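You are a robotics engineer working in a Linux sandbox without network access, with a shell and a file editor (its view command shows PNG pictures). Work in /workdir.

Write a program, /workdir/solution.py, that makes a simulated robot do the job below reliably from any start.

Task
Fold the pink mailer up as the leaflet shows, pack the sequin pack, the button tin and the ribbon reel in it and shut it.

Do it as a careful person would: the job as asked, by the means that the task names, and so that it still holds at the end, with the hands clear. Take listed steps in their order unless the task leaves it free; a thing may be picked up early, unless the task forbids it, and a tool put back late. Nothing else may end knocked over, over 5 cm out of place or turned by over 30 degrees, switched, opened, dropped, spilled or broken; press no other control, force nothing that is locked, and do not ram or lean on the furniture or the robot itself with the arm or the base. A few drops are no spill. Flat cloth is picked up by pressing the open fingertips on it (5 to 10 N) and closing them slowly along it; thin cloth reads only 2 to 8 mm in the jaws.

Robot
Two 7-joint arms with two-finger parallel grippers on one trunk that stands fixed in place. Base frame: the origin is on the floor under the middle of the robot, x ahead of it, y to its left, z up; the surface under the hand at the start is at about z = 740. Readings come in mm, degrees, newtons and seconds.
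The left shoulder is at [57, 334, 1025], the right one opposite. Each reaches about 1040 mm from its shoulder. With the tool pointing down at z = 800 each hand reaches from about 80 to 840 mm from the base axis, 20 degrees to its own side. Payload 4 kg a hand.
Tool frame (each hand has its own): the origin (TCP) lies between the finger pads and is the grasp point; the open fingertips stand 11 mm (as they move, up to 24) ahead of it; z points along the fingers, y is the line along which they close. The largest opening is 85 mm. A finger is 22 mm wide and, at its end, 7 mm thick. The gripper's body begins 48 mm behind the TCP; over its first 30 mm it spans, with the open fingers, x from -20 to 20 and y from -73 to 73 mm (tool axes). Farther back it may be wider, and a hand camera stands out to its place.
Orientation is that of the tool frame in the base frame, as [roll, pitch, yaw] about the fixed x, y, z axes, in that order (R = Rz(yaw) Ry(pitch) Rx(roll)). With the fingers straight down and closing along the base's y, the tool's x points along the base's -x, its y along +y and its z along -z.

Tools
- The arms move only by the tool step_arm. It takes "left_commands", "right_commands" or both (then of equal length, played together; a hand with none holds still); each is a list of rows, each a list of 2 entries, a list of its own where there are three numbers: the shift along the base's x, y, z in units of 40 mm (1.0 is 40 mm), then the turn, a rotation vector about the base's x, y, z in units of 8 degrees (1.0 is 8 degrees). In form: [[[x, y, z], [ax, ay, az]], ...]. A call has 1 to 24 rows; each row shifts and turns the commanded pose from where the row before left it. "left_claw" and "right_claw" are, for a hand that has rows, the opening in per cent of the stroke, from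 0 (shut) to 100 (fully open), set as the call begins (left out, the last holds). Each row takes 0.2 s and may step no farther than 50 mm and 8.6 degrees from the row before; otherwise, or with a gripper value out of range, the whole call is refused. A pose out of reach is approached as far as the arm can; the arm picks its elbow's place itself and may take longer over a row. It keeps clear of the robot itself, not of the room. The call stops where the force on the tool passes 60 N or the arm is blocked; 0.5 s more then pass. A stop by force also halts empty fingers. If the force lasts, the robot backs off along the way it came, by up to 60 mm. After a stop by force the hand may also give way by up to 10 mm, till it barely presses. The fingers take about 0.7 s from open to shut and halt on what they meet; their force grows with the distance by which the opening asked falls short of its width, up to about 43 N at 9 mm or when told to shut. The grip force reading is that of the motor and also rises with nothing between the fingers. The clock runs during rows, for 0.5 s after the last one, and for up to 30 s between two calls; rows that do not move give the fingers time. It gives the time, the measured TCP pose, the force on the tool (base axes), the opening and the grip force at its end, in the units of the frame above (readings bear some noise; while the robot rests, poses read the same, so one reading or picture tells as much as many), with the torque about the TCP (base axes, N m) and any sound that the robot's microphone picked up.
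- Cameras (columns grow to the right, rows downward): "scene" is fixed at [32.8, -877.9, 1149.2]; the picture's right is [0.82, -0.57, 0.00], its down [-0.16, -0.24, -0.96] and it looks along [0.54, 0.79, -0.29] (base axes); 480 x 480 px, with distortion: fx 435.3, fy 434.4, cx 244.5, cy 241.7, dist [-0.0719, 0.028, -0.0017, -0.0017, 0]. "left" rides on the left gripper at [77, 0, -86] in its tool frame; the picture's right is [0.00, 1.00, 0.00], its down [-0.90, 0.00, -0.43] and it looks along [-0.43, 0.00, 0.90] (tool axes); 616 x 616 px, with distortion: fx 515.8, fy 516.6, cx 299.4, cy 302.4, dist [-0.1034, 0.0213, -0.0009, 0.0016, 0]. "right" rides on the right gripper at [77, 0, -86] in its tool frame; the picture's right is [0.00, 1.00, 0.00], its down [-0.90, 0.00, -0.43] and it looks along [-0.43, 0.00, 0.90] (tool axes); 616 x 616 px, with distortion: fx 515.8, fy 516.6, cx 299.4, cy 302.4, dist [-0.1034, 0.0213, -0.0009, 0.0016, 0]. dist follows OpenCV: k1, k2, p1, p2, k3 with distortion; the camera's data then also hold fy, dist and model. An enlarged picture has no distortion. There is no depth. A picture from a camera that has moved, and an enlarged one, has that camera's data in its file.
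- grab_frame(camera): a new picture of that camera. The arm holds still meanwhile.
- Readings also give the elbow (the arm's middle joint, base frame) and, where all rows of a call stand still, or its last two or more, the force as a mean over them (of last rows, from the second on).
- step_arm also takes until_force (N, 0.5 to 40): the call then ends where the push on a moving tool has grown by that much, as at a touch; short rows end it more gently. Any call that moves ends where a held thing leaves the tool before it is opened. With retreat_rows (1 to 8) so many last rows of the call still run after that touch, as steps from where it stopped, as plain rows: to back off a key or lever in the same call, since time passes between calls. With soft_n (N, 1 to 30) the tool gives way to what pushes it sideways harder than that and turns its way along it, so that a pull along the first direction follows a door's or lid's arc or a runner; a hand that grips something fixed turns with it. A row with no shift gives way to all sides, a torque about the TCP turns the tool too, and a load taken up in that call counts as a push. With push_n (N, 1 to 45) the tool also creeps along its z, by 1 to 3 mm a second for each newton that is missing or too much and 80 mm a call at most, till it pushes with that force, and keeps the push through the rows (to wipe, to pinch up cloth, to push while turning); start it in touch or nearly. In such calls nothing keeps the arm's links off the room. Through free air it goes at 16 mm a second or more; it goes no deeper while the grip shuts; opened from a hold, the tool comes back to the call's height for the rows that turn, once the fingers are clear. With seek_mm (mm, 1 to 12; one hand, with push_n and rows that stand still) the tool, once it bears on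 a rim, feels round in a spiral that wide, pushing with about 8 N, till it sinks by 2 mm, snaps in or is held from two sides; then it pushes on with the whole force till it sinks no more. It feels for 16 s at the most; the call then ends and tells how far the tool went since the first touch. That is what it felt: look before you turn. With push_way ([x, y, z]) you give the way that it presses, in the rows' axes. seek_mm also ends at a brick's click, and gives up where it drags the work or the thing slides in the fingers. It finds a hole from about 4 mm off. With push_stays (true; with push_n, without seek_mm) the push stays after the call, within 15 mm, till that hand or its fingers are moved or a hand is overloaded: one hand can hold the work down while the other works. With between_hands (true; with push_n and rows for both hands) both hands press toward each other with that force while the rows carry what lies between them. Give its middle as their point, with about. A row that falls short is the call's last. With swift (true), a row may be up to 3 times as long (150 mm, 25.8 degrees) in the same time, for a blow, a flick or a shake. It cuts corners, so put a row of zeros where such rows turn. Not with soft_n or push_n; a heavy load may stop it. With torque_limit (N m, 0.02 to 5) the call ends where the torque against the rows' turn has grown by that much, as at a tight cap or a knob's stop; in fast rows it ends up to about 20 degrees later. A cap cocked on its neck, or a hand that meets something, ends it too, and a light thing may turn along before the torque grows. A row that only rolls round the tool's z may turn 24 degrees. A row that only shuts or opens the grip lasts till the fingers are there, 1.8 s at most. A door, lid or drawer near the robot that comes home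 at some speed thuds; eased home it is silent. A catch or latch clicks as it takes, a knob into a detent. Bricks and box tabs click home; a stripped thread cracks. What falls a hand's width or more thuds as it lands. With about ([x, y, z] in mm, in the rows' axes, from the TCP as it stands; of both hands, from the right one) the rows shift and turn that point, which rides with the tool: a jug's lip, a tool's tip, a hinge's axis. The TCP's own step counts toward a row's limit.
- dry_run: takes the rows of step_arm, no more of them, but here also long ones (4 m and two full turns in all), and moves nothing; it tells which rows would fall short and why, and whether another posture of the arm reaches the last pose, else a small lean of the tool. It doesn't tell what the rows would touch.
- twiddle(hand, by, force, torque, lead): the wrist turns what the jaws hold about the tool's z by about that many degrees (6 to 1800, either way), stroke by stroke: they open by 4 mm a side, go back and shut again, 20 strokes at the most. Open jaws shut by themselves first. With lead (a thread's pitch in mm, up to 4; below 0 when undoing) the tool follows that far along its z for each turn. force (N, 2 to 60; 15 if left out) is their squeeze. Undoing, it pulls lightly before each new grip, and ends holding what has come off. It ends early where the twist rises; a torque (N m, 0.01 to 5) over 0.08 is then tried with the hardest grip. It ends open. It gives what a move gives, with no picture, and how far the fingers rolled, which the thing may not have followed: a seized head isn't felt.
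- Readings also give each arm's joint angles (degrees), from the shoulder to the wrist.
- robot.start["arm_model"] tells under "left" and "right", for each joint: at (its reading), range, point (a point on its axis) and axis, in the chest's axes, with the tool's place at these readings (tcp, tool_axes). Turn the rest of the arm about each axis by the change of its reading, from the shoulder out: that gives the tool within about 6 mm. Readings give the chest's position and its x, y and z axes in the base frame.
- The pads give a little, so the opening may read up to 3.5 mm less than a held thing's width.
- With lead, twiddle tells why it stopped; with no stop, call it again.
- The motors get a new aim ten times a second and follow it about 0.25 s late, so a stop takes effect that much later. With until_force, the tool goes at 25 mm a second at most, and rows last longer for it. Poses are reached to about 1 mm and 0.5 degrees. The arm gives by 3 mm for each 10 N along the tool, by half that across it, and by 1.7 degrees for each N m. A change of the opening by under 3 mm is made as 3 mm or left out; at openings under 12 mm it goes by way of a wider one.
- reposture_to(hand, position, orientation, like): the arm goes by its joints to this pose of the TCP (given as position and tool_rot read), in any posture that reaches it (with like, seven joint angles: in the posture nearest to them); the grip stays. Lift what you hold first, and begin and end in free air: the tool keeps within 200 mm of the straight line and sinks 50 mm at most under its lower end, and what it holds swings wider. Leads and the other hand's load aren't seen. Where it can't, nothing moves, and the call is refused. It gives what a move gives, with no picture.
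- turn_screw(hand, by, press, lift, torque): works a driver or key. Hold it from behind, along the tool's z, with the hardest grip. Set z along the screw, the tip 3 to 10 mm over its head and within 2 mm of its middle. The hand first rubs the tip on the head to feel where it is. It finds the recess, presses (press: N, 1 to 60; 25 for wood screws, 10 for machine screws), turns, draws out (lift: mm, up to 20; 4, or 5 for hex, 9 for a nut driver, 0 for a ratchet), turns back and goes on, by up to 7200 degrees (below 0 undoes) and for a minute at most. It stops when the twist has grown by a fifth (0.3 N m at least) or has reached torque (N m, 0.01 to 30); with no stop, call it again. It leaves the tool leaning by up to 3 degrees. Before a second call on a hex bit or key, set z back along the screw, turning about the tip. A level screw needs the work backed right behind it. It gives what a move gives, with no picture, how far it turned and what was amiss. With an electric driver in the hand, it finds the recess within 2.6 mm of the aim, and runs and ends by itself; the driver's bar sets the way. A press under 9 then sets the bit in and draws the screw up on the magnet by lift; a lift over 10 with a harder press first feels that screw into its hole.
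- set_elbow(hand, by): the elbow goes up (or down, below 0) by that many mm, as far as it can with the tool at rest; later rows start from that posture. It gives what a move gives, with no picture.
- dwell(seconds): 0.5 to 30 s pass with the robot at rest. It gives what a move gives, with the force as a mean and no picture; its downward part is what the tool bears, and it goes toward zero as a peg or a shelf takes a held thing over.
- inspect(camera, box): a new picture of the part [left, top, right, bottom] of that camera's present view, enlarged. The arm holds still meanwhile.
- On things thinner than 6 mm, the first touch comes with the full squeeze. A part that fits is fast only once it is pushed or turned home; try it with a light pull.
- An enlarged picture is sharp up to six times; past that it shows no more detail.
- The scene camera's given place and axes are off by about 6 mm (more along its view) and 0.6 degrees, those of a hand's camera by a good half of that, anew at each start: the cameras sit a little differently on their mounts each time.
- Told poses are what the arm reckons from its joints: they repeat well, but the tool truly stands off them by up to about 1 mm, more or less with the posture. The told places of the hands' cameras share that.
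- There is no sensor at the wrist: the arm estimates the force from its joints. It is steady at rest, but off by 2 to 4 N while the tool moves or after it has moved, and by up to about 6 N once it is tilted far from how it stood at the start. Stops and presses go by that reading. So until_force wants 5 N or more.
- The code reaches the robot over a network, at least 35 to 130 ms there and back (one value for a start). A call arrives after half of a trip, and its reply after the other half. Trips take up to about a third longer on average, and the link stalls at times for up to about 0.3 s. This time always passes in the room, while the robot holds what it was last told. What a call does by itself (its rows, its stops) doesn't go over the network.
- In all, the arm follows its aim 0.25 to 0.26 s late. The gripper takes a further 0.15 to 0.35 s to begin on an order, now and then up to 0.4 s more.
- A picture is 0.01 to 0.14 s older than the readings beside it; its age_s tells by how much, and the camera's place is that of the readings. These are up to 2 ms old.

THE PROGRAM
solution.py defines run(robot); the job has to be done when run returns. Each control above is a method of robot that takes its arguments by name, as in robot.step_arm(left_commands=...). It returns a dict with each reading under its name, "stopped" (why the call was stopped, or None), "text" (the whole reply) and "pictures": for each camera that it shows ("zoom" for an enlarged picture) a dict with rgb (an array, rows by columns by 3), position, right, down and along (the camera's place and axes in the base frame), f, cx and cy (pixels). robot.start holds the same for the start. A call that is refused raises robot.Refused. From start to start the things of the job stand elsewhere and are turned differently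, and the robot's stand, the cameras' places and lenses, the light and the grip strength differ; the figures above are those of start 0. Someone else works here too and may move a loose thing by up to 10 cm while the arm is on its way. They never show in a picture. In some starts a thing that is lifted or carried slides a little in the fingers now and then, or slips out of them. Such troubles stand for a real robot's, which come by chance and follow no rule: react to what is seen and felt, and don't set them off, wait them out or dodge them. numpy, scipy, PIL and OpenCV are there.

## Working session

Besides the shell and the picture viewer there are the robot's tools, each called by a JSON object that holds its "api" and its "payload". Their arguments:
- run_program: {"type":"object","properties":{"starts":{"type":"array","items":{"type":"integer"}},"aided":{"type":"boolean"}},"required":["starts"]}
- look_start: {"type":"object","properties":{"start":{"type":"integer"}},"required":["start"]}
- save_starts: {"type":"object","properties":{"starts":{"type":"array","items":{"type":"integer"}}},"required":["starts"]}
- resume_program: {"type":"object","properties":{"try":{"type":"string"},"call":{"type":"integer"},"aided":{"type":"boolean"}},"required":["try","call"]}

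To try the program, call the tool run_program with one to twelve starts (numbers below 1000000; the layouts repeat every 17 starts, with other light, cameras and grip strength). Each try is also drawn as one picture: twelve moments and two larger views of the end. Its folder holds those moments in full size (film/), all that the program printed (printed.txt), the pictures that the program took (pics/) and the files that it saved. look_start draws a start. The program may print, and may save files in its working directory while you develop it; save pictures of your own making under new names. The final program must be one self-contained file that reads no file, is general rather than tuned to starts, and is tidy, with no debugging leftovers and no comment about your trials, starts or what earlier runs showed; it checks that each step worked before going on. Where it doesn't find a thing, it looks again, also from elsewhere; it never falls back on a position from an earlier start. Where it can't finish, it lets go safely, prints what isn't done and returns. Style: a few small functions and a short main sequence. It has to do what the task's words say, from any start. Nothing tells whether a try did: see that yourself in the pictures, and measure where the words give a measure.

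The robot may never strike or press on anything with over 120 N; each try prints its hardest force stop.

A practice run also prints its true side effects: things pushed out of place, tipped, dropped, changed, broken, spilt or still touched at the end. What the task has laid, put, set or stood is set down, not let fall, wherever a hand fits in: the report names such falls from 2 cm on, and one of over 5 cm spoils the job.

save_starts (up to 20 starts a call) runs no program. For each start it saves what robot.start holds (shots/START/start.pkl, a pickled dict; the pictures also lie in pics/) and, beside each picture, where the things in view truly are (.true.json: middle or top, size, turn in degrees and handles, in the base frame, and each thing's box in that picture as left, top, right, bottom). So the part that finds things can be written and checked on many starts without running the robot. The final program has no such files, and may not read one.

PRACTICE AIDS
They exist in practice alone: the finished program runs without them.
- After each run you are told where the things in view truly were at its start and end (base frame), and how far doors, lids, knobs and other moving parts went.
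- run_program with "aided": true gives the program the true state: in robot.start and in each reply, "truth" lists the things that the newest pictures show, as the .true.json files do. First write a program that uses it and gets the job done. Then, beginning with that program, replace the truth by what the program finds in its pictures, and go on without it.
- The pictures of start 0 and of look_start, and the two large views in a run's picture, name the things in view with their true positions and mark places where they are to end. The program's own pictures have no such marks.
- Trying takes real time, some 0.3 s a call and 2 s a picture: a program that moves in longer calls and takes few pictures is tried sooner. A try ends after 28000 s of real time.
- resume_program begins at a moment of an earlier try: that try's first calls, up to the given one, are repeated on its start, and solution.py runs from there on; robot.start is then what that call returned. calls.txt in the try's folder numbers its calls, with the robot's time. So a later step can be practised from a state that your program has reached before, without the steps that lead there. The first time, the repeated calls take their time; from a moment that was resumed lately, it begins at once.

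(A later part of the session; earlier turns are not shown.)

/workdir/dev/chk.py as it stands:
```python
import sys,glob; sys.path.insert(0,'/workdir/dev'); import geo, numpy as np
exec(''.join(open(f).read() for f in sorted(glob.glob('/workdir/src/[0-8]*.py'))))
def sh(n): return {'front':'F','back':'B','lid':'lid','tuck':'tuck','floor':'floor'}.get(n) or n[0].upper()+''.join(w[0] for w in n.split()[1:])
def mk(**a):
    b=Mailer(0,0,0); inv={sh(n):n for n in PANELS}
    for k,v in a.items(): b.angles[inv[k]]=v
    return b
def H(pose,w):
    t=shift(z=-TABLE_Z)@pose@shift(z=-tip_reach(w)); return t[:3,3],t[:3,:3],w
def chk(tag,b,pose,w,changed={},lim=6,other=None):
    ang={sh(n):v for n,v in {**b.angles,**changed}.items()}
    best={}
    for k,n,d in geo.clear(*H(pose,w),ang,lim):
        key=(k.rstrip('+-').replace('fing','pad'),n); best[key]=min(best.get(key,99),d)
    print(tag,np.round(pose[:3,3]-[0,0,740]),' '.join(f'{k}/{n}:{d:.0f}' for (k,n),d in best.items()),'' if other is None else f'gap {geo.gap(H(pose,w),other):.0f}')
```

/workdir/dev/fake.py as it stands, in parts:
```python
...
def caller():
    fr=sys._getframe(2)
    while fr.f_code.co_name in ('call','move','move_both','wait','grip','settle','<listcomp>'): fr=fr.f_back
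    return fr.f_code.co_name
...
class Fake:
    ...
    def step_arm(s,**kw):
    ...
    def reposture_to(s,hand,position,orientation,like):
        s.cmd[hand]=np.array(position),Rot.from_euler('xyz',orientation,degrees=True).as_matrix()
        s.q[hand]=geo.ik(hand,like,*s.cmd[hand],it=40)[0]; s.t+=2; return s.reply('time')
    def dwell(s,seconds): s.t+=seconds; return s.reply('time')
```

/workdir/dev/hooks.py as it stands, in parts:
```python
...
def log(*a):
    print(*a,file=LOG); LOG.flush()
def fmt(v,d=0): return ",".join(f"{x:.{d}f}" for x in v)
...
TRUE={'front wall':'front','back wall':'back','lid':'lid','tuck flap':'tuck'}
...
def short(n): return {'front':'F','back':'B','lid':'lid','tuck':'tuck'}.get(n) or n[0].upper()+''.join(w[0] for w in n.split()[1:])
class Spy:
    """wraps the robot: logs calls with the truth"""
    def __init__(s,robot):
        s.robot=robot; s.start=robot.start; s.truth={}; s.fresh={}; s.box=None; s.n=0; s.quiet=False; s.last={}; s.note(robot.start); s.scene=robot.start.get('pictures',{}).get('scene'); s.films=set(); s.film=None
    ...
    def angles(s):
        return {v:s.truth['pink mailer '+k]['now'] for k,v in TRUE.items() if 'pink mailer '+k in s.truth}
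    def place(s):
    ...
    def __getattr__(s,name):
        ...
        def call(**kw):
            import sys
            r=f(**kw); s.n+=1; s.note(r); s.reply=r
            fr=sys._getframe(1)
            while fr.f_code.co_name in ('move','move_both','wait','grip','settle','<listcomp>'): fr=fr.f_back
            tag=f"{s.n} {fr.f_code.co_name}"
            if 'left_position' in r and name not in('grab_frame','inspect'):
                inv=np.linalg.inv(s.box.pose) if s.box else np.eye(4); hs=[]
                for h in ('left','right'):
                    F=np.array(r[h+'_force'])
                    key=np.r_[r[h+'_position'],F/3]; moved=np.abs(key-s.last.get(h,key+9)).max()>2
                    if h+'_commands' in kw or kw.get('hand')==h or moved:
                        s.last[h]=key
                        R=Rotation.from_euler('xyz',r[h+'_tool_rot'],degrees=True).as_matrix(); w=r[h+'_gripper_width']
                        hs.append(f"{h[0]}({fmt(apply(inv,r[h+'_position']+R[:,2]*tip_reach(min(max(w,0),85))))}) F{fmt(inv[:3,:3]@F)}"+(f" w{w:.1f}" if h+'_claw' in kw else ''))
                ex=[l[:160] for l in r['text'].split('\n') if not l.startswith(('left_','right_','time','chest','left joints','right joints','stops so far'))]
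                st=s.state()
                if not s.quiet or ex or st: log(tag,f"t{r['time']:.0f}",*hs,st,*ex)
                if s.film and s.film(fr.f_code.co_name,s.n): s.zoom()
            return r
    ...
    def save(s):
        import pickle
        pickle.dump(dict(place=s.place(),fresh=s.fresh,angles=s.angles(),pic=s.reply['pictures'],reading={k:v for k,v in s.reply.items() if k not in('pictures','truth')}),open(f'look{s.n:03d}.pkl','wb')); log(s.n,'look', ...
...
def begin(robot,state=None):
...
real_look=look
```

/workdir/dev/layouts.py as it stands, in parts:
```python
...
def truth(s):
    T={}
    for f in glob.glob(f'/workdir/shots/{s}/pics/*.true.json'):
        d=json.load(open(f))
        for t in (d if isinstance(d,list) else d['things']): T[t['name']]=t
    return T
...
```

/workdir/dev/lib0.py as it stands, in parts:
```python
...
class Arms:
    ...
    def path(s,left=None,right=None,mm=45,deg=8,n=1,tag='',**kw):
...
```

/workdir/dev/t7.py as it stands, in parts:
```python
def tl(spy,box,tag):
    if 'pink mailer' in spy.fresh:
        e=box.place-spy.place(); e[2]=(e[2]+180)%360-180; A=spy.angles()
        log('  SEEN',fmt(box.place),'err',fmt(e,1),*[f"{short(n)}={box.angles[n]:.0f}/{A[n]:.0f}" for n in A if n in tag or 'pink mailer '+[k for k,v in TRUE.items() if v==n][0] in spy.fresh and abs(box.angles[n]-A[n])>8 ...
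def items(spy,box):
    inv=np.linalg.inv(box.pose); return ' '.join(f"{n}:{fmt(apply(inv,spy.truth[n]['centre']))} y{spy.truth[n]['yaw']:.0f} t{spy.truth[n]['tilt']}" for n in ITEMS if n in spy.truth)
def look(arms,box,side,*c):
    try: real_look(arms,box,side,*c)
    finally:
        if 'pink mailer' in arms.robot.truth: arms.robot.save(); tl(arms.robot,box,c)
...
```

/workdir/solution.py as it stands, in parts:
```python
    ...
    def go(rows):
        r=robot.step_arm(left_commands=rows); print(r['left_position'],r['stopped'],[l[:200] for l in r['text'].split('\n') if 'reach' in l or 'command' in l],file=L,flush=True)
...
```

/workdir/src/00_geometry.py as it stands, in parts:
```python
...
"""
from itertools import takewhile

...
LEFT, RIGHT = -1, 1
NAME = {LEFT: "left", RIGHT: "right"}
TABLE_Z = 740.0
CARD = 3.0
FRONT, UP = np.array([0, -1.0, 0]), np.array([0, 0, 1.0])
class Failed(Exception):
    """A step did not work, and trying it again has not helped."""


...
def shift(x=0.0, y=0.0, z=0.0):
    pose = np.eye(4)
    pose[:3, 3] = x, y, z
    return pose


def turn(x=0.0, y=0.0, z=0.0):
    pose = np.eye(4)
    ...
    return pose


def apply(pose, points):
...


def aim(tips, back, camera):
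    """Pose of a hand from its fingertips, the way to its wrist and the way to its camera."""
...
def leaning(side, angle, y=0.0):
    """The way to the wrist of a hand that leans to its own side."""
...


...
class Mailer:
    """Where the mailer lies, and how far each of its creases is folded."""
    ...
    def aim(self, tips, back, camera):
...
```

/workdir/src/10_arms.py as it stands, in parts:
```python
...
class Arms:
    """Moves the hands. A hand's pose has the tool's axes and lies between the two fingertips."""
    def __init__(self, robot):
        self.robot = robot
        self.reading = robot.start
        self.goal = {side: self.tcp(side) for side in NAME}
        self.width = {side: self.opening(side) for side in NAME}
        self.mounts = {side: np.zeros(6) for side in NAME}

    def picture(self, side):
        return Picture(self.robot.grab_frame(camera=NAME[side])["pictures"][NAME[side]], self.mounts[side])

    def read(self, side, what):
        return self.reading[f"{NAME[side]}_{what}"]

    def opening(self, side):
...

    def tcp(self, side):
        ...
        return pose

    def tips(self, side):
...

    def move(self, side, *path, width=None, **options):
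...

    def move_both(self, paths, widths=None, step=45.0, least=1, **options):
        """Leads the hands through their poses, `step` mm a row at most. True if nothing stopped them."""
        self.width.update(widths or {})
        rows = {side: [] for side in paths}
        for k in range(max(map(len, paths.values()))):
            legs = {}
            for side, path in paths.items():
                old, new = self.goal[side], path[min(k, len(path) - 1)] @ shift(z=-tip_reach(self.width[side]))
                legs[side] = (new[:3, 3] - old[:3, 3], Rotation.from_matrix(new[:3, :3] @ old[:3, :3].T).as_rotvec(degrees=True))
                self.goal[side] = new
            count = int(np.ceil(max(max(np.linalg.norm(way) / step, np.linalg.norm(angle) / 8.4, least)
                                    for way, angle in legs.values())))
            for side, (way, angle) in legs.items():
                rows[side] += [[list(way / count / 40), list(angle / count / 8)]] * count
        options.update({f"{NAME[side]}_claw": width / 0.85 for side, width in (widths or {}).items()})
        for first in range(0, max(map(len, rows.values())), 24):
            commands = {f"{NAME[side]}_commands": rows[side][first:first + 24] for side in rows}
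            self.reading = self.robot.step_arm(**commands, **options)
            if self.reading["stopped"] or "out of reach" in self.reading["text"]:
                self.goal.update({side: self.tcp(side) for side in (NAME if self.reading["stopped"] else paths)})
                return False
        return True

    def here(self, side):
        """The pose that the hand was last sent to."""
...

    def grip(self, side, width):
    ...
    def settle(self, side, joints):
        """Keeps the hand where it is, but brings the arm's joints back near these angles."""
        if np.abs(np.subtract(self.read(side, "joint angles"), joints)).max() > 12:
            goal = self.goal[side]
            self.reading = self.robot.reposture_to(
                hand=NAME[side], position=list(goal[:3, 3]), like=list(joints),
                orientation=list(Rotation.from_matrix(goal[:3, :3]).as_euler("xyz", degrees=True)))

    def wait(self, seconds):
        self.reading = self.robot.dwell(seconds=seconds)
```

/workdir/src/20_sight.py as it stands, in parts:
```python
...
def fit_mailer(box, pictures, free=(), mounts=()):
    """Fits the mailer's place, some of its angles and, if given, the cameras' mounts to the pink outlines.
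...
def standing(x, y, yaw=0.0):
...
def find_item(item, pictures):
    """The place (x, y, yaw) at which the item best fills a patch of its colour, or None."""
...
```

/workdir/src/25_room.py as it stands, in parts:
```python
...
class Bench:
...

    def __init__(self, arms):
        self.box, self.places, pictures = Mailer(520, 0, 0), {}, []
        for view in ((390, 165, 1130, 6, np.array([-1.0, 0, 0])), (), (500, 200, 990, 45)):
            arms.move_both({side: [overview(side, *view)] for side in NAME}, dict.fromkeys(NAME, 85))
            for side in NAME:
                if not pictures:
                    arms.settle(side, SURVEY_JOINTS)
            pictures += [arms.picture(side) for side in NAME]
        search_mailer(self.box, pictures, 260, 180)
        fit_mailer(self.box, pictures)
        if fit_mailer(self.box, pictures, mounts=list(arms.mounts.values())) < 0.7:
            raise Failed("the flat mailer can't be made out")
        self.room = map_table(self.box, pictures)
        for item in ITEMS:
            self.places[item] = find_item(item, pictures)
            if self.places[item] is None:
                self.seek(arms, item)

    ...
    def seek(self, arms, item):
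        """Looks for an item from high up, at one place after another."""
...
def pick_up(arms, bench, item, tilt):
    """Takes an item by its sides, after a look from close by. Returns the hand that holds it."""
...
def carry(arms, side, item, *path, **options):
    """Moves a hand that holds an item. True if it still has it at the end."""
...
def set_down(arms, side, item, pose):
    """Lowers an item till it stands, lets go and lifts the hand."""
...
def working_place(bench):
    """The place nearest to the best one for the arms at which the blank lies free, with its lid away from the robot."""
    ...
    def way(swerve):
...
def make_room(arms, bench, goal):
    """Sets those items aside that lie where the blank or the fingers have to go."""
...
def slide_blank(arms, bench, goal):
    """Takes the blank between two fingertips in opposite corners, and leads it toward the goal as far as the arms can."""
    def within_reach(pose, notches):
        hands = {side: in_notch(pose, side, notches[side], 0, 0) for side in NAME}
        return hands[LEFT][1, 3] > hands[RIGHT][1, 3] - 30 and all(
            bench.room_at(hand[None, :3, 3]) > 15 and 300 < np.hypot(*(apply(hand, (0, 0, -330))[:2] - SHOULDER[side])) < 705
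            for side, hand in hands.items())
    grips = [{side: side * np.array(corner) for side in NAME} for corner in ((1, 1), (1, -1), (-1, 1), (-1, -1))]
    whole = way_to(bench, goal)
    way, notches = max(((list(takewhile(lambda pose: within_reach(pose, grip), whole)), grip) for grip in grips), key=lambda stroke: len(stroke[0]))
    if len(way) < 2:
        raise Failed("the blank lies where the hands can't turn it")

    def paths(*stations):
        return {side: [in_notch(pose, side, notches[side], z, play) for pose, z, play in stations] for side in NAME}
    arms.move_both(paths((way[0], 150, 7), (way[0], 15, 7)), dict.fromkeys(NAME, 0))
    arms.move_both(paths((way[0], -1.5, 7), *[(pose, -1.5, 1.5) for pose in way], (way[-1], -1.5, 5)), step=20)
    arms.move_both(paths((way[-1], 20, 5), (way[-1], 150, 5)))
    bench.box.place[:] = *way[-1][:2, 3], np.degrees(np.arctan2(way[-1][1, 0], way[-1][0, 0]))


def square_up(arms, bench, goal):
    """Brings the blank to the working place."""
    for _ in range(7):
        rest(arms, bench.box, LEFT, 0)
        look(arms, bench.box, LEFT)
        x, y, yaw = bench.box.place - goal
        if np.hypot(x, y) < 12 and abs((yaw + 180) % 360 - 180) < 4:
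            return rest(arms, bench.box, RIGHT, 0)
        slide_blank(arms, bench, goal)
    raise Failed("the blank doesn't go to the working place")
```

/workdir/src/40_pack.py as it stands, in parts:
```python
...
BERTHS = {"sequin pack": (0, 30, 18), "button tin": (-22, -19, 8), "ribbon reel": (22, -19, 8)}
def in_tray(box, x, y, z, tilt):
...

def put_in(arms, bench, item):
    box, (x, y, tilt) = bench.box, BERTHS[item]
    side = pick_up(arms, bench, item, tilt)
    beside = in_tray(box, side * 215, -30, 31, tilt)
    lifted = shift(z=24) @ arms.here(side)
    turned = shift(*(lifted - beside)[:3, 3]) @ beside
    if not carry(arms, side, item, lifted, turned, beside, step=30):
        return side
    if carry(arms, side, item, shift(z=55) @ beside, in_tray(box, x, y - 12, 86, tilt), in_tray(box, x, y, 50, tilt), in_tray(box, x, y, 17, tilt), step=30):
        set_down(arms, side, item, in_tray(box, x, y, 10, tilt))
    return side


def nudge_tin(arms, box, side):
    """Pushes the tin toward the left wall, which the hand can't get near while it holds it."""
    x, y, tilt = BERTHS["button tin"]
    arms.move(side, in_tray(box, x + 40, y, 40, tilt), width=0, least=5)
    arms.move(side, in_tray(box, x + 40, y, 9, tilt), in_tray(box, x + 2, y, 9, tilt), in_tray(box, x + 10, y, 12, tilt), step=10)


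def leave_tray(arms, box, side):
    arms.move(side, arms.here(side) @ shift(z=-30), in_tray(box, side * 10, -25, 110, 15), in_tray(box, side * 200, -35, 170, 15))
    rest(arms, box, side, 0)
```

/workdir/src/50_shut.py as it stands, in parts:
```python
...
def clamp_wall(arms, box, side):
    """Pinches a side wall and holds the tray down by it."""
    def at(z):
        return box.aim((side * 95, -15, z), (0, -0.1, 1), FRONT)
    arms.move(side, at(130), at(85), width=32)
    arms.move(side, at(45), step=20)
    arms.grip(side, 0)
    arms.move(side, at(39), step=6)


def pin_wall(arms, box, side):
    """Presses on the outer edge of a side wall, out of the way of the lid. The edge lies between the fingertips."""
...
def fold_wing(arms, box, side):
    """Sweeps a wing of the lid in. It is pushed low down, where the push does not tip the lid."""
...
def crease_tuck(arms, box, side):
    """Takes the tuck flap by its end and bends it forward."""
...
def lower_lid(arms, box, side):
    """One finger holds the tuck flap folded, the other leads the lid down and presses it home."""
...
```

{"api": "run_program", "payload": {"starts": [15], "aided": true}}

```text
start 15: the program ran to its end; ended at 7 s after 4 calls; force stops 0; side effects: none; picture: runs/029_start15/film.png
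truly, at the start (base frame, mm): pink mailer middle [530.0, -3.0, 741.0], turned -94.0 degrees; sequin pack middle [460.0, 423.0, 748.0], turned 19.0 degrees; pink mailer inside top [534.0, -4.0, 743.0], turned -94.0 degrees; button tin middle [371.0, -319.0, 748.0], turned 6.0 degrees; ribbon reel middle [487.0, -328.0, 748.0], turned 5.0 degrees; pink mailer left inner wall middle [544.0, 195.0, 741.0], turned to 0.0 degrees (shut 90.0, open 0.0); pink mailer left wall top middle [542.0, 161.0, 741.0], turned to 0.0 degrees (shut 90.0, open 0.0); pink mailer left outer wall middle [539.0, 126.0, 741.0], turned to -0.0 degrees (shut 90.0, open 0.0); pink mailer left front ear middle [450.0, 124.0, 741.0], turned to -0.0 degrees (shut 90.0, open 0.0); pink mailer left back ear middle [627.0, 111.0, 741.0], turned to 0.0 degrees (shut 90.0, open 0.0); pink mailer right inner wall middle [516.0, -202.0, 741.0], turned to 0.0 degrees (shut 90.0, open 0.0); pink mailer front wall middle [440.0, 3.0, 741.0], turned to 0.0 degrees (shut 90.0, open 0.0); pink mailer right wall top middle [518.0, -168.0, 741.0], turned to 0.0 degrees (shut 90.0, open 0.0); pink mailer right outer wall middle [521.0, -133.0, 741.0], turned to -0.0 degrees (shut 90.0, open 0.0); pink mailer left lid wing middle [717.0, 94.0, 741.0], turned to 0.0 degrees (shut 90.0, open 0.0); pink mailer right front ear middle [432.0, -118.0, 741.0], turned to -0.0 degrees (shut 90.0, open 0.0)
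truly, at the end (base frame, mm): pink mailer middle [530.0, -3.0, 741.0], turned -94.0 degrees; sequin pack middle [460.0, 423.0, 748.0], turned 19.0 degrees; pink mailer inside top [534.0, -4.0, 743.0], turned -94.0 degrees; button tin middle [371.0, -319.0, 748.0], turned 6.0 degrees; ribbon reel middle [487.0, -328.0, 748.0], turned 5.0 degrees; pink mailer left inner wall middle [544.0, 195.0, 741.0], turned to 0.0 degrees (shut 90.0, open 0.0); pink mailer left wall top middle [542.0, 161.0, 741.0], turned to 0.0 degrees (shut 90.0, open 0.0); pink mailer left front ear middle [450.0, 124.0, 741.0], turned to -0.0 degrees (shut 90.0, open 0.0); pink mailer left outer wall middle [539.0, 126.0, 741.0], turned to -0.0 degrees (shut 90.0, open 0.0); pink mailer left back ear middle [627.0, 111.0, 741.0], turned to 0.0 degrees (shut 90.0, open 0.0); pink mailer front wall middle [440.0, 3.0, 741.0], turned to 0.0 degrees (shut 90.0, open 0.0); pink mailer right inner wall middle [516.0, -202.0, 741.0], turned to 0.0 degrees (shut 90.0, open 0.0); pink mailer right wall top middle [518.0, -168.0, 741.0], turned to 0.0 degrees (shut 90.0, open 0.0); pink mailer right outer wall middle [521.0, -133.0, 741.0], turned to -0.0 degrees (shut 90.0, open 0.0); pink mailer right front ear middle [432.0, -118.0, 741.0], turned to -0.0 degrees (shut 90.0, open 0.0); pink mailer back wall middle [620.0, -10.0, 741.0], turned to -0.0 degrees (shut 90.0, open 0.0)
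truly, parts that move: pink mailer left inner wall turns from 90 (shut) to 0 (open) degrees: 0 at the start, 0 to 0 on the way, 0 at the end; pink mailer left wall top turns from 90 (shut) to 0 (open) degrees: 0 at the start, 0 to 0 on the way, 0 at the end; pink mailer left outer wall turns from 90 (shut) to 0 (open) degrees: -0 at the start, -0 to -0 on the way, -0 at the end; pink mailer left front ear turns from 90 (shut) to 0 (open) degrees: -0 at the start, -0 to -0 on the way, -0 at the end; pink mailer left back ear turns from 90 (shut) to 0 (open) degrees: 0 at the start, 0 to 0 on the way, 0 at the end; pink mailer right inner wall turns from 90 (shut) to 0 (open) degrees: 0 at the start, 0 to 0 on the way, 0 at the end; pink mailer front wall turns from 90 (shut) to 0 (open) degrees: 0 at the start, 0 to 0 on the way, 0 at the end; pink mailer right wall top turns from 90 (shut) to 0 (open) degrees: 0 at the start, 0 to 0 on the way, 0 at the end
```

```bash
cd /workdir && cat runs/029_start15/log.txt; python3 -c "
import pickle; print(pickle.load(open('shots/15/start.pkl','rb'))['left_position'])"
```

```text
[711.2, 219.9, 1039.1] None ['left hand out of reach, approached as far as the arm can: row 6 (row 6: joint 4 at its end (1 is at the shoulder); short by 26.0 mm and 0.0 degrees)']
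[711.2, 220.2, 1038.9] None []
[471.1, 219.9, 967.3] None []
[471.1, 219.9, 967.2] None []
[496.4, 220.3, 974.5]
```

```bash
cd /workdir && cp -r src /tmp/src_028 && python3 - <<'E'
import re
p='src/00_geometry.py'; s=open(p).read()
s=s.replace('''    """A step did not work, and trying it again has not helped."""
''','''    """A step did not work."""


def require(fact, trouble):
    if not fact:
        raise Failed(trouble)
''')
open(p,'w').write(s)
p='src/10_arms.py'; s=open(p).read()
s=s.replace('''        self.mounts = {side: np.zeros(6) for side in NAME}
''','''        self.mounts = {side: np.zeros(6) for side in NAME}
        self.clicks = 0

    def call(self, control, **arguments):
        self.reading = control(**arguments)
        self.clicks += "".join(line for line in self.reading["text"].splitlines() if "heard" in line).count("click")
''')
s=s.replace('''            self.reading = self.robot.step_arm(**commands, **options)
            if self.reading["stopped"] or "out of reach" in self.reading["text"]:
                self.goal.update({side: self.tcp(side) for side in (NAME if self.reading["stopped"] else paths)})
                return False
''','''            self.call(self.robot.step_arm, **commands, **options)
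            stop = self.reading["stopped"]
            if stop or "out of reach" in self.reading["text"]:
                self.goal.update({side: self.tcp(side) for side in (NAME if stop else paths)})
                require(not stop or "was asked" in stop or "left the tool" in stop, "a hand has run into something")
                return False
''')
s=s.replace('''            self.reading = self.robot.reposture_to(
                hand=NAME[side], position=list(goal[:3, 3]), like=list(joints),
                orientation=list(Rotation.from_matrix(goal[:3, :3]).as_euler("xyz", degrees=True)))
''','''            self.call(self.robot.reposture_to, hand=NAME[side], position=list(goal[:3, 3]), like=list(joints),
                      orientation=list(Rotation.from_matrix(goal[:3, :3]).as_euler("xyz", degrees=True)))
''')
s=s.replace("        self.reading = self.robot.dwell(seconds=seconds)","        self.call(self.robot.dwell, seconds=seconds)")
open(p,'w').write(s)
E
cat > src/30_fold.py <<'E'


# ---------------------------------------------------------------- folding

REST_JOINTS = (-62, 46, -52, 97, -14, 68, 114)
FINGERTIP = np.array([(sx * x, sy * y, z) for x, y, z in ((11, 3.3, 0), (11, 7, -2), (7, 13, -8))
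                      for sx in (-1, 1) for sy in (-1, 1)])


def resting(box, side):
    """Where a hand waits: at its own side, with its camera on the mailer."""
    return standing(*box.place[:2], -90) @ aim((side * 210, -15, 235), leaning(side, 50), UP)


def rest(arms, box, side, clear=0):
    """Draws the hand back along its fingers, takes it to its own side and puts the elbow back in place."""
    arms.move(side, arms.here(side) @ shift(z=-clear), resting(box, side))
    arms.move(side, resting(box, side), width=85)
    arms.settle(side, REST_JOINTS)


def verify(arms, box, side, least):
    """Rests a hand and sees with its camera that these creases are folded by at least these angles."""
    rest(arms, box, side)
    look(arms, box, side, *least)
    for name, angle in least.items():
        require(box.angles[name] >= angle, f"the {name} panel stands at only {box.angles[name]:.0f} degrees")


def see_in_place(arms, box, side, *creases):
    """Looks where the mailer lies now that the other hand holds it."""
    before = box.place[:2].copy()
    look(arms, box, side, *creases)
    require(np.hypot(*(box.place[:2] - before)) < 15, "the mailer has moved")


def pin(arms, box, side, x, y, back, camera=FRONT):
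    """Presses the card on the table with the shut fingertips."""
    def at(z):
        return box.aim((x, y, z), back, camera)
    arms.move(side, at(20) @ shift(z=-130), at(20), width=0)
    arms.move(side, at(-15), step=9)


def pin_floor(arms, box, side):
    pin(arms, box, side, side * 11, -3, leaning(side, 17, -0.06))


def ease_off(arms, side):
    arms.move(side, shift(z=35) @ arms.here(side), step=18)


def unpin(arms, box, side):
    ease_off(arms, side)
    rest(arms, box, side, 120)


def against(box, name, changed, spot, back, camera):
    """The pose in which the fingertips touch the outside of a panel."""
    panel = box.panel(name, changed)
    pose = box.aim((0, 0, 0), back, camera)
    outward = -panel[:3, 2]
    pose[:3, 3] = apply(panel, (*spot, 0)) + outward * np.max(FINGERTIP @ pose[:3, :3].T @ -outward)
    return pose


def pry(arms, box, side, spot, heading, way, camera):
    """Gets the fingertips under a flap that lies flat, and lifts its edge. The other hand pins the card.

    The flap's edge faces toward `heading` at `spot`. One finger bears on the edge and lifts it by
    friction; the hand then rolls, so that the other finger, on the side `way`, gets below the edge.
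    """
    span = 23
    hand = aim((11, way * span / 2, 0), UP, np.array([camera, 0, 0]))
    pinned = arms.tips(-side)[:2, 3]

    def at(inward, up, yaw=-4, roll=-2, lean=0):
        edge = box.pose @ shift(*spot) @ turn(z=heading) @ shift(-inward, -way * span / 2, up)
        return edge @ turn(z=way * yaw) @ turn(y=lean) @ turn(x=-way * roll) @ hand
    arms.move(side, at(-14, 110), at(-14, 20), width=span - 3.3)
    arms.move(side, at(-6, -1), step=10)
    arms.move(side, at(8, -1), step=5)
    arms.move(side, at(9, 11), step=6)
    arms.move(side, at(9, 11, -4, 21), at(7.5, 11, 4, 21), at(7.5, 17, 4, 21, 30), least=2)
    box.place[:2] += arms.tips(-side)[:2, 3] - pinned
    arms.move(side, at(9, 25, 4, 21, 30), at(14, 33, 4, 10, 30), at(26, 38, 0, 0, 30), step=6)


def raise_front(arms, box):
    """Folds the front wall well past upright and holds it there, since a crease springs back by two fifths."""
    pin(arms, box, LEFT, 22, 36, leaning(LEFT, 25, 0.1), -FRONT)
    see_in_place(arms, box, RIGHT)
    pry(arms, box, RIGHT, (32, -121), -90, 1, 1)
    arc = [against(box, "front", {"front": angle}, (np.interp(angle, (60, 120), (32, 48)), -104),
                   (0.1, -np.interp(angle, (60, 120), (0.55, 0.3)), 1), FRONT)
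           for angle in (60, 75, 90, 105, 120, 135, 151)]
    arms.move(RIGHT, *arc, step=12)
    arms.wait(6)
    arms.move(RIGHT, *arc[:0:-1], step=20)
    box.angles["front"] = 85
    rest(arms, box, RIGHT, 120)
    unpin(arms, box, LEFT)
    verify(arms, box, RIGHT, {"front": 72})


def raise_handle(arms, box):
    """Lifts the lid's left wing, by which the lid and the back wall can then be taken."""
    pin(arms, box, RIGHT, 15, 192, leaning(RIGHT, 20, -0.2))
    see_in_place(arms, box, LEFT)
    pry(arms, box, LEFT, (-141, 192), 180, 1, -1)
    arms.move(LEFT, *[against(box, "left wing", {"left wing": angle}, (-124, 192), leaning(LEFT, 30), UP)
                      for angle in (65, 85, 100)], step=12)
    arms.wait(1)
    box.angles["left wing"] = 52
    rest(arms, box, LEFT, 70)
    unpin(arms, box, RIGHT)
    verify(arms, box, LEFT, {"left wing": 35})


def raise_back(arms, box):
    def holding(back, depth=0):
        panel = box.panel("left wing", {"back": back, "lid": 0, "left wing": np.interp(back, (0, 90, 150), (62, 0, -12))})
        return panel @ aim((-111 + depth, 190, CARD / 2), (-1, 0, 0), -FRONT)
    pin(arms, box, RIGHT, 148, 10, leaning(RIGHT, 40))
    see_in_place(arms, box, LEFT, "back")
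    start = box.angles["back"] if box.angles["back"] > 12 else 0
    arms.move(LEFT, holding(start, -130), holding(start, -60), width=50)
    arms.move(LEFT, holding(start), step=20)
    require(1.5 < arms.grip(LEFT, 0) < 6, "the lid's wing isn't between the fingers")
    arms.move(LEFT, *map(holding, np.linspace(start, 150, 16)[1:]), step=25)
    arms.wait(6)
    arms.move(LEFT, *map(holding, np.linspace(140, 85, 7)), step=25)
    arms.grip(LEFT, 30)
    box.angles.update({"back": 82, "left wing": 4})
    rest(arms, box, LEFT, 70)
    unpin(arms, box, RIGHT)
    verify(arms, box, LEFT, {"back": 70})


def sweep_ear(arms, box, side, wall):
    """Folds an ear in. It is pushed low down, where the push does not tip its wall."""
    ear, end = f"{NAME[side]} {wall} ear", 1 if wall == "back" else -1

    def at(angle, wall_angle):
        back = leaning(side, np.interp(angle, (30, 120), (45, 40)), np.interp(angle, (0, 120), (-0.15 - 0.1 * end, -0.25 * end)))
        return against(box, ear, {ear: angle, wall: wall_angle}, (side * 138, end * 75), back, FRONT + 0.6 * UP)
    arc = [at(angle, np.interp(angle, (45, 143), (box.angles[wall], 86))) for angle in (-16, 5, 25, 45, 65, 85, 105, 125, 143)]
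    behind = shift(*box.pose[:3, 1] * (11 + 6 * end) * end) @ arc[0]
    arms.move(side, shift(z=45) @ behind @ shift(z=-45), behind @ shift(z=-45), width=0)
    arms.move(side, behind, *arc, step=15)
    arms.wait(4)
    arms.move(side, at(125, 89), at(105, 92), at(85, 94), at(65, 94), step=15)
    arms.move(side, arms.here(side) @ shift(z=-70))
    box.angles[ear] = 82


def fold_ears(arms, box, side):
    ears = {wall: f"{NAME[side]} {wall} ear" for wall in ("front", "back")}
    pin_floor(arms, box, -side)
    see_in_place(arms, box, side)
    for wall, ear in ears.items():
        if box.angles[ear] < 70:
            sweep_ear(arms, box, side, wall)
    verify(arms, box, side, dict.fromkeys(ears.values(), 70))
    unpin(arms, box, -side)


def raise_side(arms, box, side):
    """Lifts the side flap by its end and presses it against the ears. It then stands about half way up."""
    outer = f"{NAME[side]} outer"
    pin_floor(arms, box, -side)
    see_in_place(arms, box, side)
    pry(arms, box, side, (side * 228.5, 0), 90 - side * 90, side, -1)
    arms.move(side, *[box.aim((side * x, 0, z), leaning(side, 40), UP) for x, z in ((200, 50), (182, 66), (158, 70))],
              *[against(box, outer, {outer: angle}, (side * x, 0), leaning(side, 40), UP) for angle, x in ((72, 150), (88, 145))], step=12)
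    arms.wait(2)
    arms.move(side, box.aim((side * 230, 0, 50), leaning(side, 45), UP), box.aim((side * 265, 0, 85), leaning(side, 45), UP))
    box.angles[outer] = 46
    verify(arms, box, side, {outer: 32})
    unpin(arms, box, -side)


def at_ears(box, side, x, z):
    return box.aim((side * x, 5, z), (0, -0.46, 1), FRONT)


def draw_ears(arms, box, side, by):
    """Pinches the tips of both ears and draws them down till the fingers bear on the floor.

    That turns the front and the back wall upright, by about a degree for each mm.
    """
    look(arms, box, -side)
    arms.move(side, at_ears(box, side, 98, 7.6 + by), step=20)
    arms.move(side, at_ears(box, side, 96, 7.6 + by), width=0, least=4)
    require(1.5 < arms.opening(side) < 7, "the ears aren't between the fingers")
    arms.move(side, at_ears(box, side, 96, 7), at_ears(box, side, 96, -3), step=4)


def hold_ears(arms, box, side):
    """Holds the front and the back wall upright by their ears, so that the ears opposite fit under the side wall's fold."""
    arms.move(side, at_ears(box, side, 101, 90) @ shift(z=-60), at_ears(box, side, 101, 90), width=34)
    draw_ears(arms, box, side, 15)
    arms.move(side, at_ears(box, side, 96, 8), width=16, least=5)
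    draw_ears(arms, box, side, 3.3)


def press_wall(arms, box, side):
    """Presses on the top of a rolled side wall."""
    def at(z):
        return box.aim((side * 94, -5, z), (0, -0.2, 1), FRONT)
    arms.move(side, at(130), at(100))
    arms.move(side, at(80), width=0, least=4)
    arms.move(side, at(52), step=6)


def astride(box, side, x, z, lean, width):
    """The hand over a side wall, with the tip of its outer finger at x and z."""
    return box.aim((side * x, -5, z), leaning(side, lean), FRONT) @ shift(y=side * width / 2)


def roll_side(arms, box, side):
    """Rolls the side flap over the ears, with one finger outside the wall and one inside.

    The inner fingertip keeps its distance from the fold until the flap is steep; sliding outward would bend that finger in.
    """
    def lead(width, *stations, **options):
        arms.move(side, *[astride(box, side, *station, width) for station in stations], width=width, **options)
        require(arms.opening(side) < width + 5, "the side flap doesn't roll in")
    lead(62, (262, 85, 52), (250, 26, 52))
    lead(62, (165, 26, 52), (125, 43, 52), (102, 55, 52), step=12)
    lead(62, (102, 49, 38), (102, 37, 30), (103, 21, 31), step=7)
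    lead(48, (103, 17, 24), least=2)
    lead(37, (103, 14, -2))
    lead(34, (108, 14, -9))


def lock_side(arms, box, side):
    """Pinches the wall, with the inner finger rising so that the tabs ride over the floor, and draws them into their slots."""
    holding = arms.here(-side)
    arms.move(side, astride(box, side, 100, 11, 1, 10), width=0, least=2)
    arms.move_both({side: [astride(box, side, 100, 11, 0, 10)], -side: [holding]}, least=3)
    require(7.5 < arms.opening(side) < 12, "the side wall doesn't close round the ears")
    arms.move(side, astride(box, side, 100, -6, 0, 10), step=3)
    arms.wait(2)
    arms.move(side, astride(box, side, 100, 11, 0, 10), step=9)
    arms.grip(side, 30)
    arms.move(side, astride(box, side, 100, 80, 0, 10))


def close_side(arms, box, side):
    """Rolls a side wall in and presses its tabs home. The other hand holds the wall opposite, or else its ears."""
    clicks, first = arms.clicks, box.angles[f"{NAME[-side]} inner"] < 45
    (hold_ears if first else press_wall)(arms, box, -side)
    see_in_place(arms, box, side)
    roll_side(arms, box, side)
    lock_side(arms, box, side)
    press_wall(arms, box, side)
    arms.wait(1)
    for hand in (side, -side):
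        if first and hand != side:
            arms.move(hand, at_ears(box, hand, 96, 9), width=34, least=4)
        unpin(arms, box, hand)
    require(arms.clicks > clicks, "the side wall's tabs haven't clicked home")
    box.angles.update({f"{NAME[side]} {part}": 90 for part in ("outer", "top", "inner", "front ear", "back ear")}, front=88, back=88)
    verify(arms, box, side, {f"{NAME[side]} outer": 80})
E
cat > /tmp/c2.py <<'E'
exec(open('/workdir/dev/chk.py').read())
b=mk(F=89,B=86,Rfe=90,Rbe=90,Lfe=90,Lbe=90,Ro=90)
for (x,z,l,w),(t,i) in (((102,55,52,62),(32,12)),((102,49,38,62),(52,12)),((102,37,30,62),(76,11)),((103,21,31,62),(93,15)),((103,17,24,48),(97,33)),((103,16,11,37),(97,50)),((103,14,-2,37),(97,56)),((108,14,-9,34),(92,69))):
    p=astride(b,1,x,z,l,w); inner=apply(p,(0,w/2,0))-[0,0,740]
    h=apply(b.panel('right inner',{'right top':t,'right inner':i}),(168.2,0,1.5))-[0,0,740]; d=inner-h
    chk(f'r={np.hypot(d[0],d[2]):.0f} delta={np.degrees(np.arctan2(-d[2],-d[0])):.0f} lean={l}',b,p,w,{'right top':t,'right inner':i},lim=5)
for Ro in (35,46,52):
  b=mk(F=89,B=86,Rfe=81,Rbe=81,Lfe=90,Lbe=90,Ro=Ro,Rt=8,Ri=3)
  for x,z in ((262,85),(256,55),(250,26)): chk(f'Ro{Ro}',b,astride(b,1,x,z,52,62),62,lim=15)
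b=mk(F=89,B=86,Rfe=90,Rbe=90,Lfe=81,Lbe=81,Ro=90,Rt=80,Ri=100,Lo=46)
for z in (130,100,80,66): chk('press',b,b.aim((94,-5,z),(0,-.2,1),FRONT),30 if z>90 else 0,lim=20)
E
python3 /tmp/c2.py
```

```text
r=45 delta=-47 lean=52 [83. -5. 79.] pad/Ri:-0 pad/Ro:2 
r=44 delta=-25 lean=38 [78. -5. 68.] pad/Ri:-1 pad/Ro:2 
r=43 delta=-2 lean=30 [75. -5. 52.] pad/Ri:-1 pad/Ro:2 
r=43 delta=15 lean=31 [76. -5. 37.] pad/Ri:0 pad/Ro:3 
r=42 delta=40 lean=24 [81. -5. 27.] pad/Ri:-1 pad/Ro:3 
r=48 delta=59 lean=11 [85. -5. 20.] pad/Ri:-1 pad/Ro:3 
r=57 delta=64 lean=-2 [85. -5. 13.] pad/Ri:-1 pad/Ro:2 link/Ro:2 link/Rt:3 
r=58 delta=73 lean=-9 [91. -5. 11.] pad/Ri:-1 pad/Ro:2 link/Ro:0 link/Rt:2 
Ro35 [243.  -5. 109.]  
Ro35 [237.  -5.  79.]  
Ro35 [231.  -5.  50.] pad/Ri:11 
Ro46 [243.  -5. 109.]  
Ro46 [237.  -5.  79.]  
Ro46 [231.  -5.  50.]  
Ro52 [243.  -5. 109.]  
Ro52 [237.  -5.  79.]  
Ro52 [231.  -5.  50.]  
press [ 94.  -5. 130.]  
press [ 94.  -5. 100.]  
press [94. -5. 80.] pad/Ro:13 pad/Rt:11 pad/Ri:12 
press [94. -5. 66.] pad/Ro:-1 pad/Rt:-1 pad/Ri:-1 pad/Rbe:16 pad/Rfe:9 
```

```bash
cd /workdir && python3 - <<'E'
p='src/30_fold.py'; s=open(p).read()
s=s.replace('''    arms.move(side, astride(box, side, 100, 11, 0, 10), step=9)
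    arms.grip(side, 30)
''','''    arms.move(side, astride(box, side, 100, 11, 0, 10), width=30, least=5)
''')
a=s.index('    arms.wait(1)\n    for hand in (side, -side):')
s=s[:a]+'''    arms.wait(1)
    unpin(arms, box, side)
    if first:
        arms.move(-side, at_ears(box, -side, 96, 9), width=34, least=4)
    unpin(arms, box, -side)
    require(arms.clicks > clicks, "the side wall's tabs haven't clicked home")
    box.angles.update({f"{NAME[side]} {part}": 90 for part in ("outer", "top", "inner", "front ear", "back ear")}, front=88, back=88)
'''
open(p,'w').write(s)

p='src/40_pack.py'; s=open(p).read()
s=s[:s.index('def put_in')]+'''def put_in(arms, bench, item):
    """Carries an item low over the table, lifts it over the side wall and sets it down. True if it didn't slip on the way."""
    box, (x, y, tilt) = bench.box, BERTHS[item]
    side = pick_up(arms, bench, item, tilt)
    beside = in_tray(box, side * 215, -30, 31, tilt)
    lifted = shift(z=24) @ arms.here(side)
    turned = shift(*(lifted - beside)[:3, 3]) @ beside
    inward = shift(z=55) @ beside, in_tray(box, x, y - 12, 86, tilt), in_tray(box, x, y, 50, tilt), in_tray(box, x, y, 17, tilt)
    if carry(arms, side, item, lifted, turned, beside, step=30) and carry(arms, side, item, *inward, step=30):
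        set_down(arms, side, item, in_tray(box, x, y, 10, tilt))
        if item == "button tin":
            nudge_tin(arms, box, side)
    arms.move(side, shift(z=TABLE_Z + 130 - arms.here(side)[2, 3]) @ arms.here(side), in_tray(box, side * 200, -35, 170, 15))
    rest(arms, box, side)


def nudge_tin(arms, box, side):
    """Pushes the tin toward the left wall, which the hand can't get near while it holds it."""
    x, y, tilt = BERTHS["button tin"]
    arms.move(side, in_tray(box, x + 40, y, 40, tilt), width=0, least=5)
    arms.move(side, in_tray(box, x + 40, y, 9, tilt), in_tray(box, x + 2, y, 9, tilt), in_tray(box, x + 10, y, 12, tilt), step=10)


def packed(bench, item):
    """Whether an item lies in the tray, clear of where the lid's flaps will go."""
    x, y, _ = apply(np.linalg.inv(bench.box.pose) @ standing(*bench.places[item]), ITEMS[item][1]).T
    return np.abs(x).max() < 86 and -55 < y.min() and y.max() < 62


def pack(arms, bench, item):
    if not packed(bench, item):
        put_in(arms, bench, item)
    look(arms, bench.box, LEFT)
    bench.places[item] = find_item(item, [arms.picture(side) for side in NAME])
    if bench.places[item] is None:
        bench.seek(arms, item)
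    require(packed(bench, item), f"the {item} isn't in the tray")
'''
open(p,'w').write(s)

p='src/50_shut.py'; s=open(p).read()
s+='''

def fold_lid_left(arms, box):
    """Folds the tuck flap and the left wing, while the right hand holds the tray."""
    clamp_wall(arms, box, RIGHT)
    see_in_place(arms, box, LEFT)
    if box.angles["tuck"] < 40:
        crease_tuck(arms, box, LEFT)
        verify(arms, box, LEFT, {"tuck": 40})
    fold_wing(arms, box, LEFT)
    verify(arms, box, LEFT, {"left wing": 72})
    arms.grip(RIGHT, 32)
    rest(arms, box, RIGHT, 90)


def shut_lid(arms, box):
    """Folds the right wing and lowers the lid, while the left hand holds the tray."""
    pin_wall(arms, box, LEFT)
    see_in_place(arms, box, RIGHT)
    if box.angles["right wing"] < 72:
        fold_wing(arms, box, RIGHT)
        verify(arms, box, RIGHT, {"right wing": 72})
    lower_lid(arms, box, RIGHT)
    box.angles.update(lid=90, tuck=90)
    arms.wait(3)
    unpin(arms, box, RIGHT)
    unpin(arms, box, LEFT)
    verify(arms, box, LEFT, {"lid": 82})
'''
s=s.replace('''    arms.move(side, arms.here(side) @ shift(z=-70))
    box.angles[wing] = 86''','''    arms.move(side, arms.here(side) @ shift(z=-70))
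    box.angles[wing] = 84''')
s=s.replace('''    arms.grip(side, 0)
    arms.move(side, at(39), step=6)''','''    require(7.5 < arms.grip(side, 0) < 13, "the side wall isn't between the fingers")
    arms.move(side, at(39), step=6)''')
s=s.replace('''    arms.grip(side, 0)
    arms.move(side, *[at(angle) for angle in (25, 50, 75, 105)])''','''    require(1.5 < arms.grip(side, 0) < 6, "the tuck flap isn't between the fingers")
    arms.move(side, *[at(angle) for angle in (25, 50, 75, 105)])''')
open(p,'w').write(s)

p='src/25_room.py'; s=open(p).read()
s=s.replace('''    def __init__(self, arms):
        self.box, self.places, pictures = Mailer(520, 0, 0), {}, []
''','''    def __init__(self):
        self.box, self.places, self.room = Mailer(520, 0, 0), {}, None

    def survey(self, arms):
        """Takes pictures from three sides with both hands. The blank's outline in them also trues up the cameras."""
        pictures = []
''')
s=s.replace('''        if fit_mailer(self.box, pictures, mounts=list(arms.mounts.values())) < 0.7:
            raise Failed("the flat mailer can't be made out")
''','''        require(fit_mailer(self.box, pictures, mounts=list(arms.mounts.values())) > 0.7, "the flat mailer can't be made out")
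''')
s=s.replace('''    if len(way) < 2:
        raise Failed("the blank lies where the hands can't turn it")
''','''    require(len(way) > 1, "the blank lies where the hands can't turn it")
''')
s=s.replace("rest(arms, bench.box, LEFT, 0)","rest(arms, bench.box, LEFT)").replace("rest(arms, bench.box, RIGHT, 0)","rest(arms, bench.box, RIGHT)")
s+='''

def lay_ready(arms, bench):
    goal = working_place(bench)
    make_room(arms, bench, goal)
    square_up(arms, bench, goal)
'''
open(p,'w').write(s)
E
cat > src/90_main.py <<'E'


# ---------------------------------------------------------------- the job

def let_go(arms):
    """Opens both hands and draws them up out of the work, the one that presses harder last."""
    for side in sorted(NAME, key=lambda side: arms.read(side, "force")[2]):
        if arms.tips(side)[2, 3] < TABLE_Z + 225:
            arms.grip(side, min(arms.opening(side) + 25, 85))
            arms.move(side, shift(z=20) @ arms.here(side) @ shift(z=-110))


def insist(arms, box, step):
    """Tries a step, and again from the hands' resting places if it fails. Returns the last trouble, or None."""
    trouble = None
    for _ in range(4):
        try:
            if trouble:
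                let_go(arms)
                for side in NAME:
                    rest(arms, box, side)
            return step()
        except (Failed, arms.robot.Refused) as failure:
            trouble = failure
    return trouble


def run(robot):
    arms, bench = Arms(robot), Bench()
    box = bench.box
    steps = {
        "find the mailer and the three things": partial(bench.survey, arms),
        "lay the blank ready": partial(lay_ready, arms, bench),
        "raise the front wall": partial(raise_front, arms, box),
        "lift the lid's left wing": partial(raise_handle, arms, box),
        "raise the back wall": partial(raise_back, arms, box),
        **{f"fold the {NAME[side]} ears": partial(fold_ears, arms, box, side) for side in NAME},
        **{f"{verb} the {NAME[side]} wall": partial(step, arms, box, side)
           for side in (RIGHT, LEFT) for verb, step in (("raise", raise_side), ("lock", close_side))},
        **{f"pack the {item}": partial(pack, arms, bench, item) for item in ITEMS},
        "fold the tuck flap and the left wing": partial(fold_lid_left, arms, box),
        "shut the lid": partial(shut_lid, arms, box),
    }
    for done, step in enumerate(steps.values()):
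        trouble = insist(arms, box, step)
        if trouble:
            with suppress(Failed, robot.Refused):
                let_go(arms)
            print(f"Stopped, because {trouble}. Not done: {', '.join(list(steps)[done:])}.")
            return
    print("The mailer is folded, packed and shut.")
E
sed -i 's/^from itertools import takewhile/from contextlib import suppress\nfrom functools import partial\nfrom itertools import takewhile/' src/00_geometry.py
cat > dev/build.sh <<'E'
#!/bin/bash
# build.sh [test-file] : sources + hooks + test; no argument = final program
cd /workdir; if [ -z "$1" ]; then cat src/[0-9]*.py > solution.py; else cat src/[0-9]*.py dev/hooks.py "$1" > solution.py; fi
E
cat > dev/t8.py <<'E'
# full job through the real main, with logging; works aided or not
import pickle,os,time
def tl(spy,box,tag):
    if 'pink mailer' in spy.fresh:
        e=box.place-spy.place(); e[2]=(e[2]+180)%360-180; A=spy.angles()
        log('  SEEN',fmt(box.place),'err',fmt(e,1),*[f"{short(n)}={box.angles[n]:.0f}/{A[n]:.0f}" for n in A if n in tag or 'pink mailer '+[k for k,v in TRUE.items() if v==n][0] in spy.fresh and abs(box.angles[n]-A[n])>11])
    else: log('  SEEN',fmt(box.place),*[f"{short(n)}={box.angles[n]:.0f}" for n in tag])
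def items(spy,bench):
    inv=np.linalg.inv(bench.box.pose); return ' '.join(f"{n}:{fmt(apply(inv,standing(*bench.places[n])[:3,3])[:2])}"+(f"/{fmt(apply(inv,spy.truth[n]['centre']))} y{spy.truth[n]['yaw']:.0f} t{spy.truth[n]['tilt']}" if n in spy.truth else '') for n in ITEMS if bench.places.get(n) is not None)
def look(arms,box,side,*c):
    try: real_look(arms,box,side,*c)
    finally:
        if 'pink mailer' in arms.robot.truth: arms.robot.save()
        tl(arms.robot,box,c)
real_run,real_insist,RealBench=run,insist,Bench
G={}
def Bench():
    G['bench']=RealBench(); G['spy'].box=G['bench'].box; return G['bench']
def insist(arms,box,step):
    spy=arms.robot; name=step.func.__name__+''.join(f' {a}' for a in step.args if isinstance(a,(int,str)))
    if G.get('skip'):
        if name!=G['skip']: return
        G['skip']=None; st=pickle.load(open(G['state'],'rb')); b=G['bench']
        b.room,b.places,box.place[:],box.angles=st['room'],st['places'],st['place'],st['angles']; arms.mounts=st['mounts']
    if name==G.get('stop'): G['skip']='never'; return
    b=G['bench']; pickle.dump(dict(room=b.room,places=b.places,place=box.place,angles=box.angles,mounts=arms.mounts),open(f"state_{name.replace(' ','_')}.pkl",'wb'))
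    log('STAGE',name,'after call',spy.n)
    def logged():
        try: return step()
        except Exception as e: log('FAILED',name,repr(e)); raise
    r=real_insist(arms,box,logged)
    if name.startswith(('pack','shut','lay','survey')): log('  ITEMS',items(spy,b))
    return r
def run(robot):
    G['spy']=spy=Spy(robot); spy.Refused=robot.Refused
    if os.path.exists('/workdir/dev/resume.txt') and robot.start['time']>1: exec(open('/workdir/dev/resume.txt').read())
    real_run(spy); log('END',spy.n,round(time.process_time()),'cpu s')
E
sed -i "s/while fr.f_code.co_name in ('move','move_both',/while fr.f_code.co_name in ('call','lead','carry','move','move_both',/" dev/hooks.py
sed -i "s/while fr.f_code.co_name in ('call','move',/while fr.f_code.co_name in ('call','lead','move',/" dev/fake.py
cat > dev/t6.py <<'E'
def look(*a): pass
def require(*a): pass
def run(robot):
    spy,arms,box=begin(robot)
    for s in NAME: rest(arms,box,s,0)
    raise_front(arms,box); raise_handle(arms,box); raise_back(arms,box)
    for s in NAME: fold_ears(arms,box,s)
    for s in (RIGHT,LEFT): raise_side(arms,box,s); close_side(arms,box,s)
    fold_lid_left(arms,box); shut_lid(arms,box)
E
dev/build.sh dev/t6.py && time python3 dev/leaf.py "[(475,115,-90),(535,115,-90),(483,107,-86)]"; tail -1 /tmp/off/log.txt | cut -c1-100
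```

```text
== (475, 115, -90) time 484
   pry:rfast=29 roll_side:rj7=4 roll_side:lj7=1 pin_wall:lj7=8 rest:lj7=7
   0:6(sweep_ear) 3:47(sweep_ear) 6:19(sweep_ear)
== (535, 115, -90) time 508
   pry:rfast=25 roll_side:rj7=4 roll_side:lj7=0 pin_wall:lj7=2 lower_lid:rSHORT=3 lower_lid:rj4=-6 lower_lid:rfast=86 ease_off:lj7=5 rest:lj7=2
   0:-24(sweep_ear) 1:44(sweep_ear) 3:-9(sweep_ear) 6:-22(sweep_ear) 8:39(sweep_ear) 9:53(rest) 10:27(pry) 11:25(sweep_ear) 12:16(pry) 14:44(pin) 16:45(sweep_ear)
== (483, 107, -86) time 485
   pry:rfast=30 roll_side:rj7=1 roll_side:lj7=0 pin_wall:lj7=1 ease_off:lj7=4 rest:lj7=1
   0:-10(sweep_ear) 3:26(sweep_ear) 6:-3(sweep_ear) 10:49(pry) 11:51(sweep_ear) 12:38(pry)
242 rest t482 l(-211,-0,235) F0,0,0  left j7=1
real	0m5.959s
user	0m5.910s
sys	0m0.124s
```

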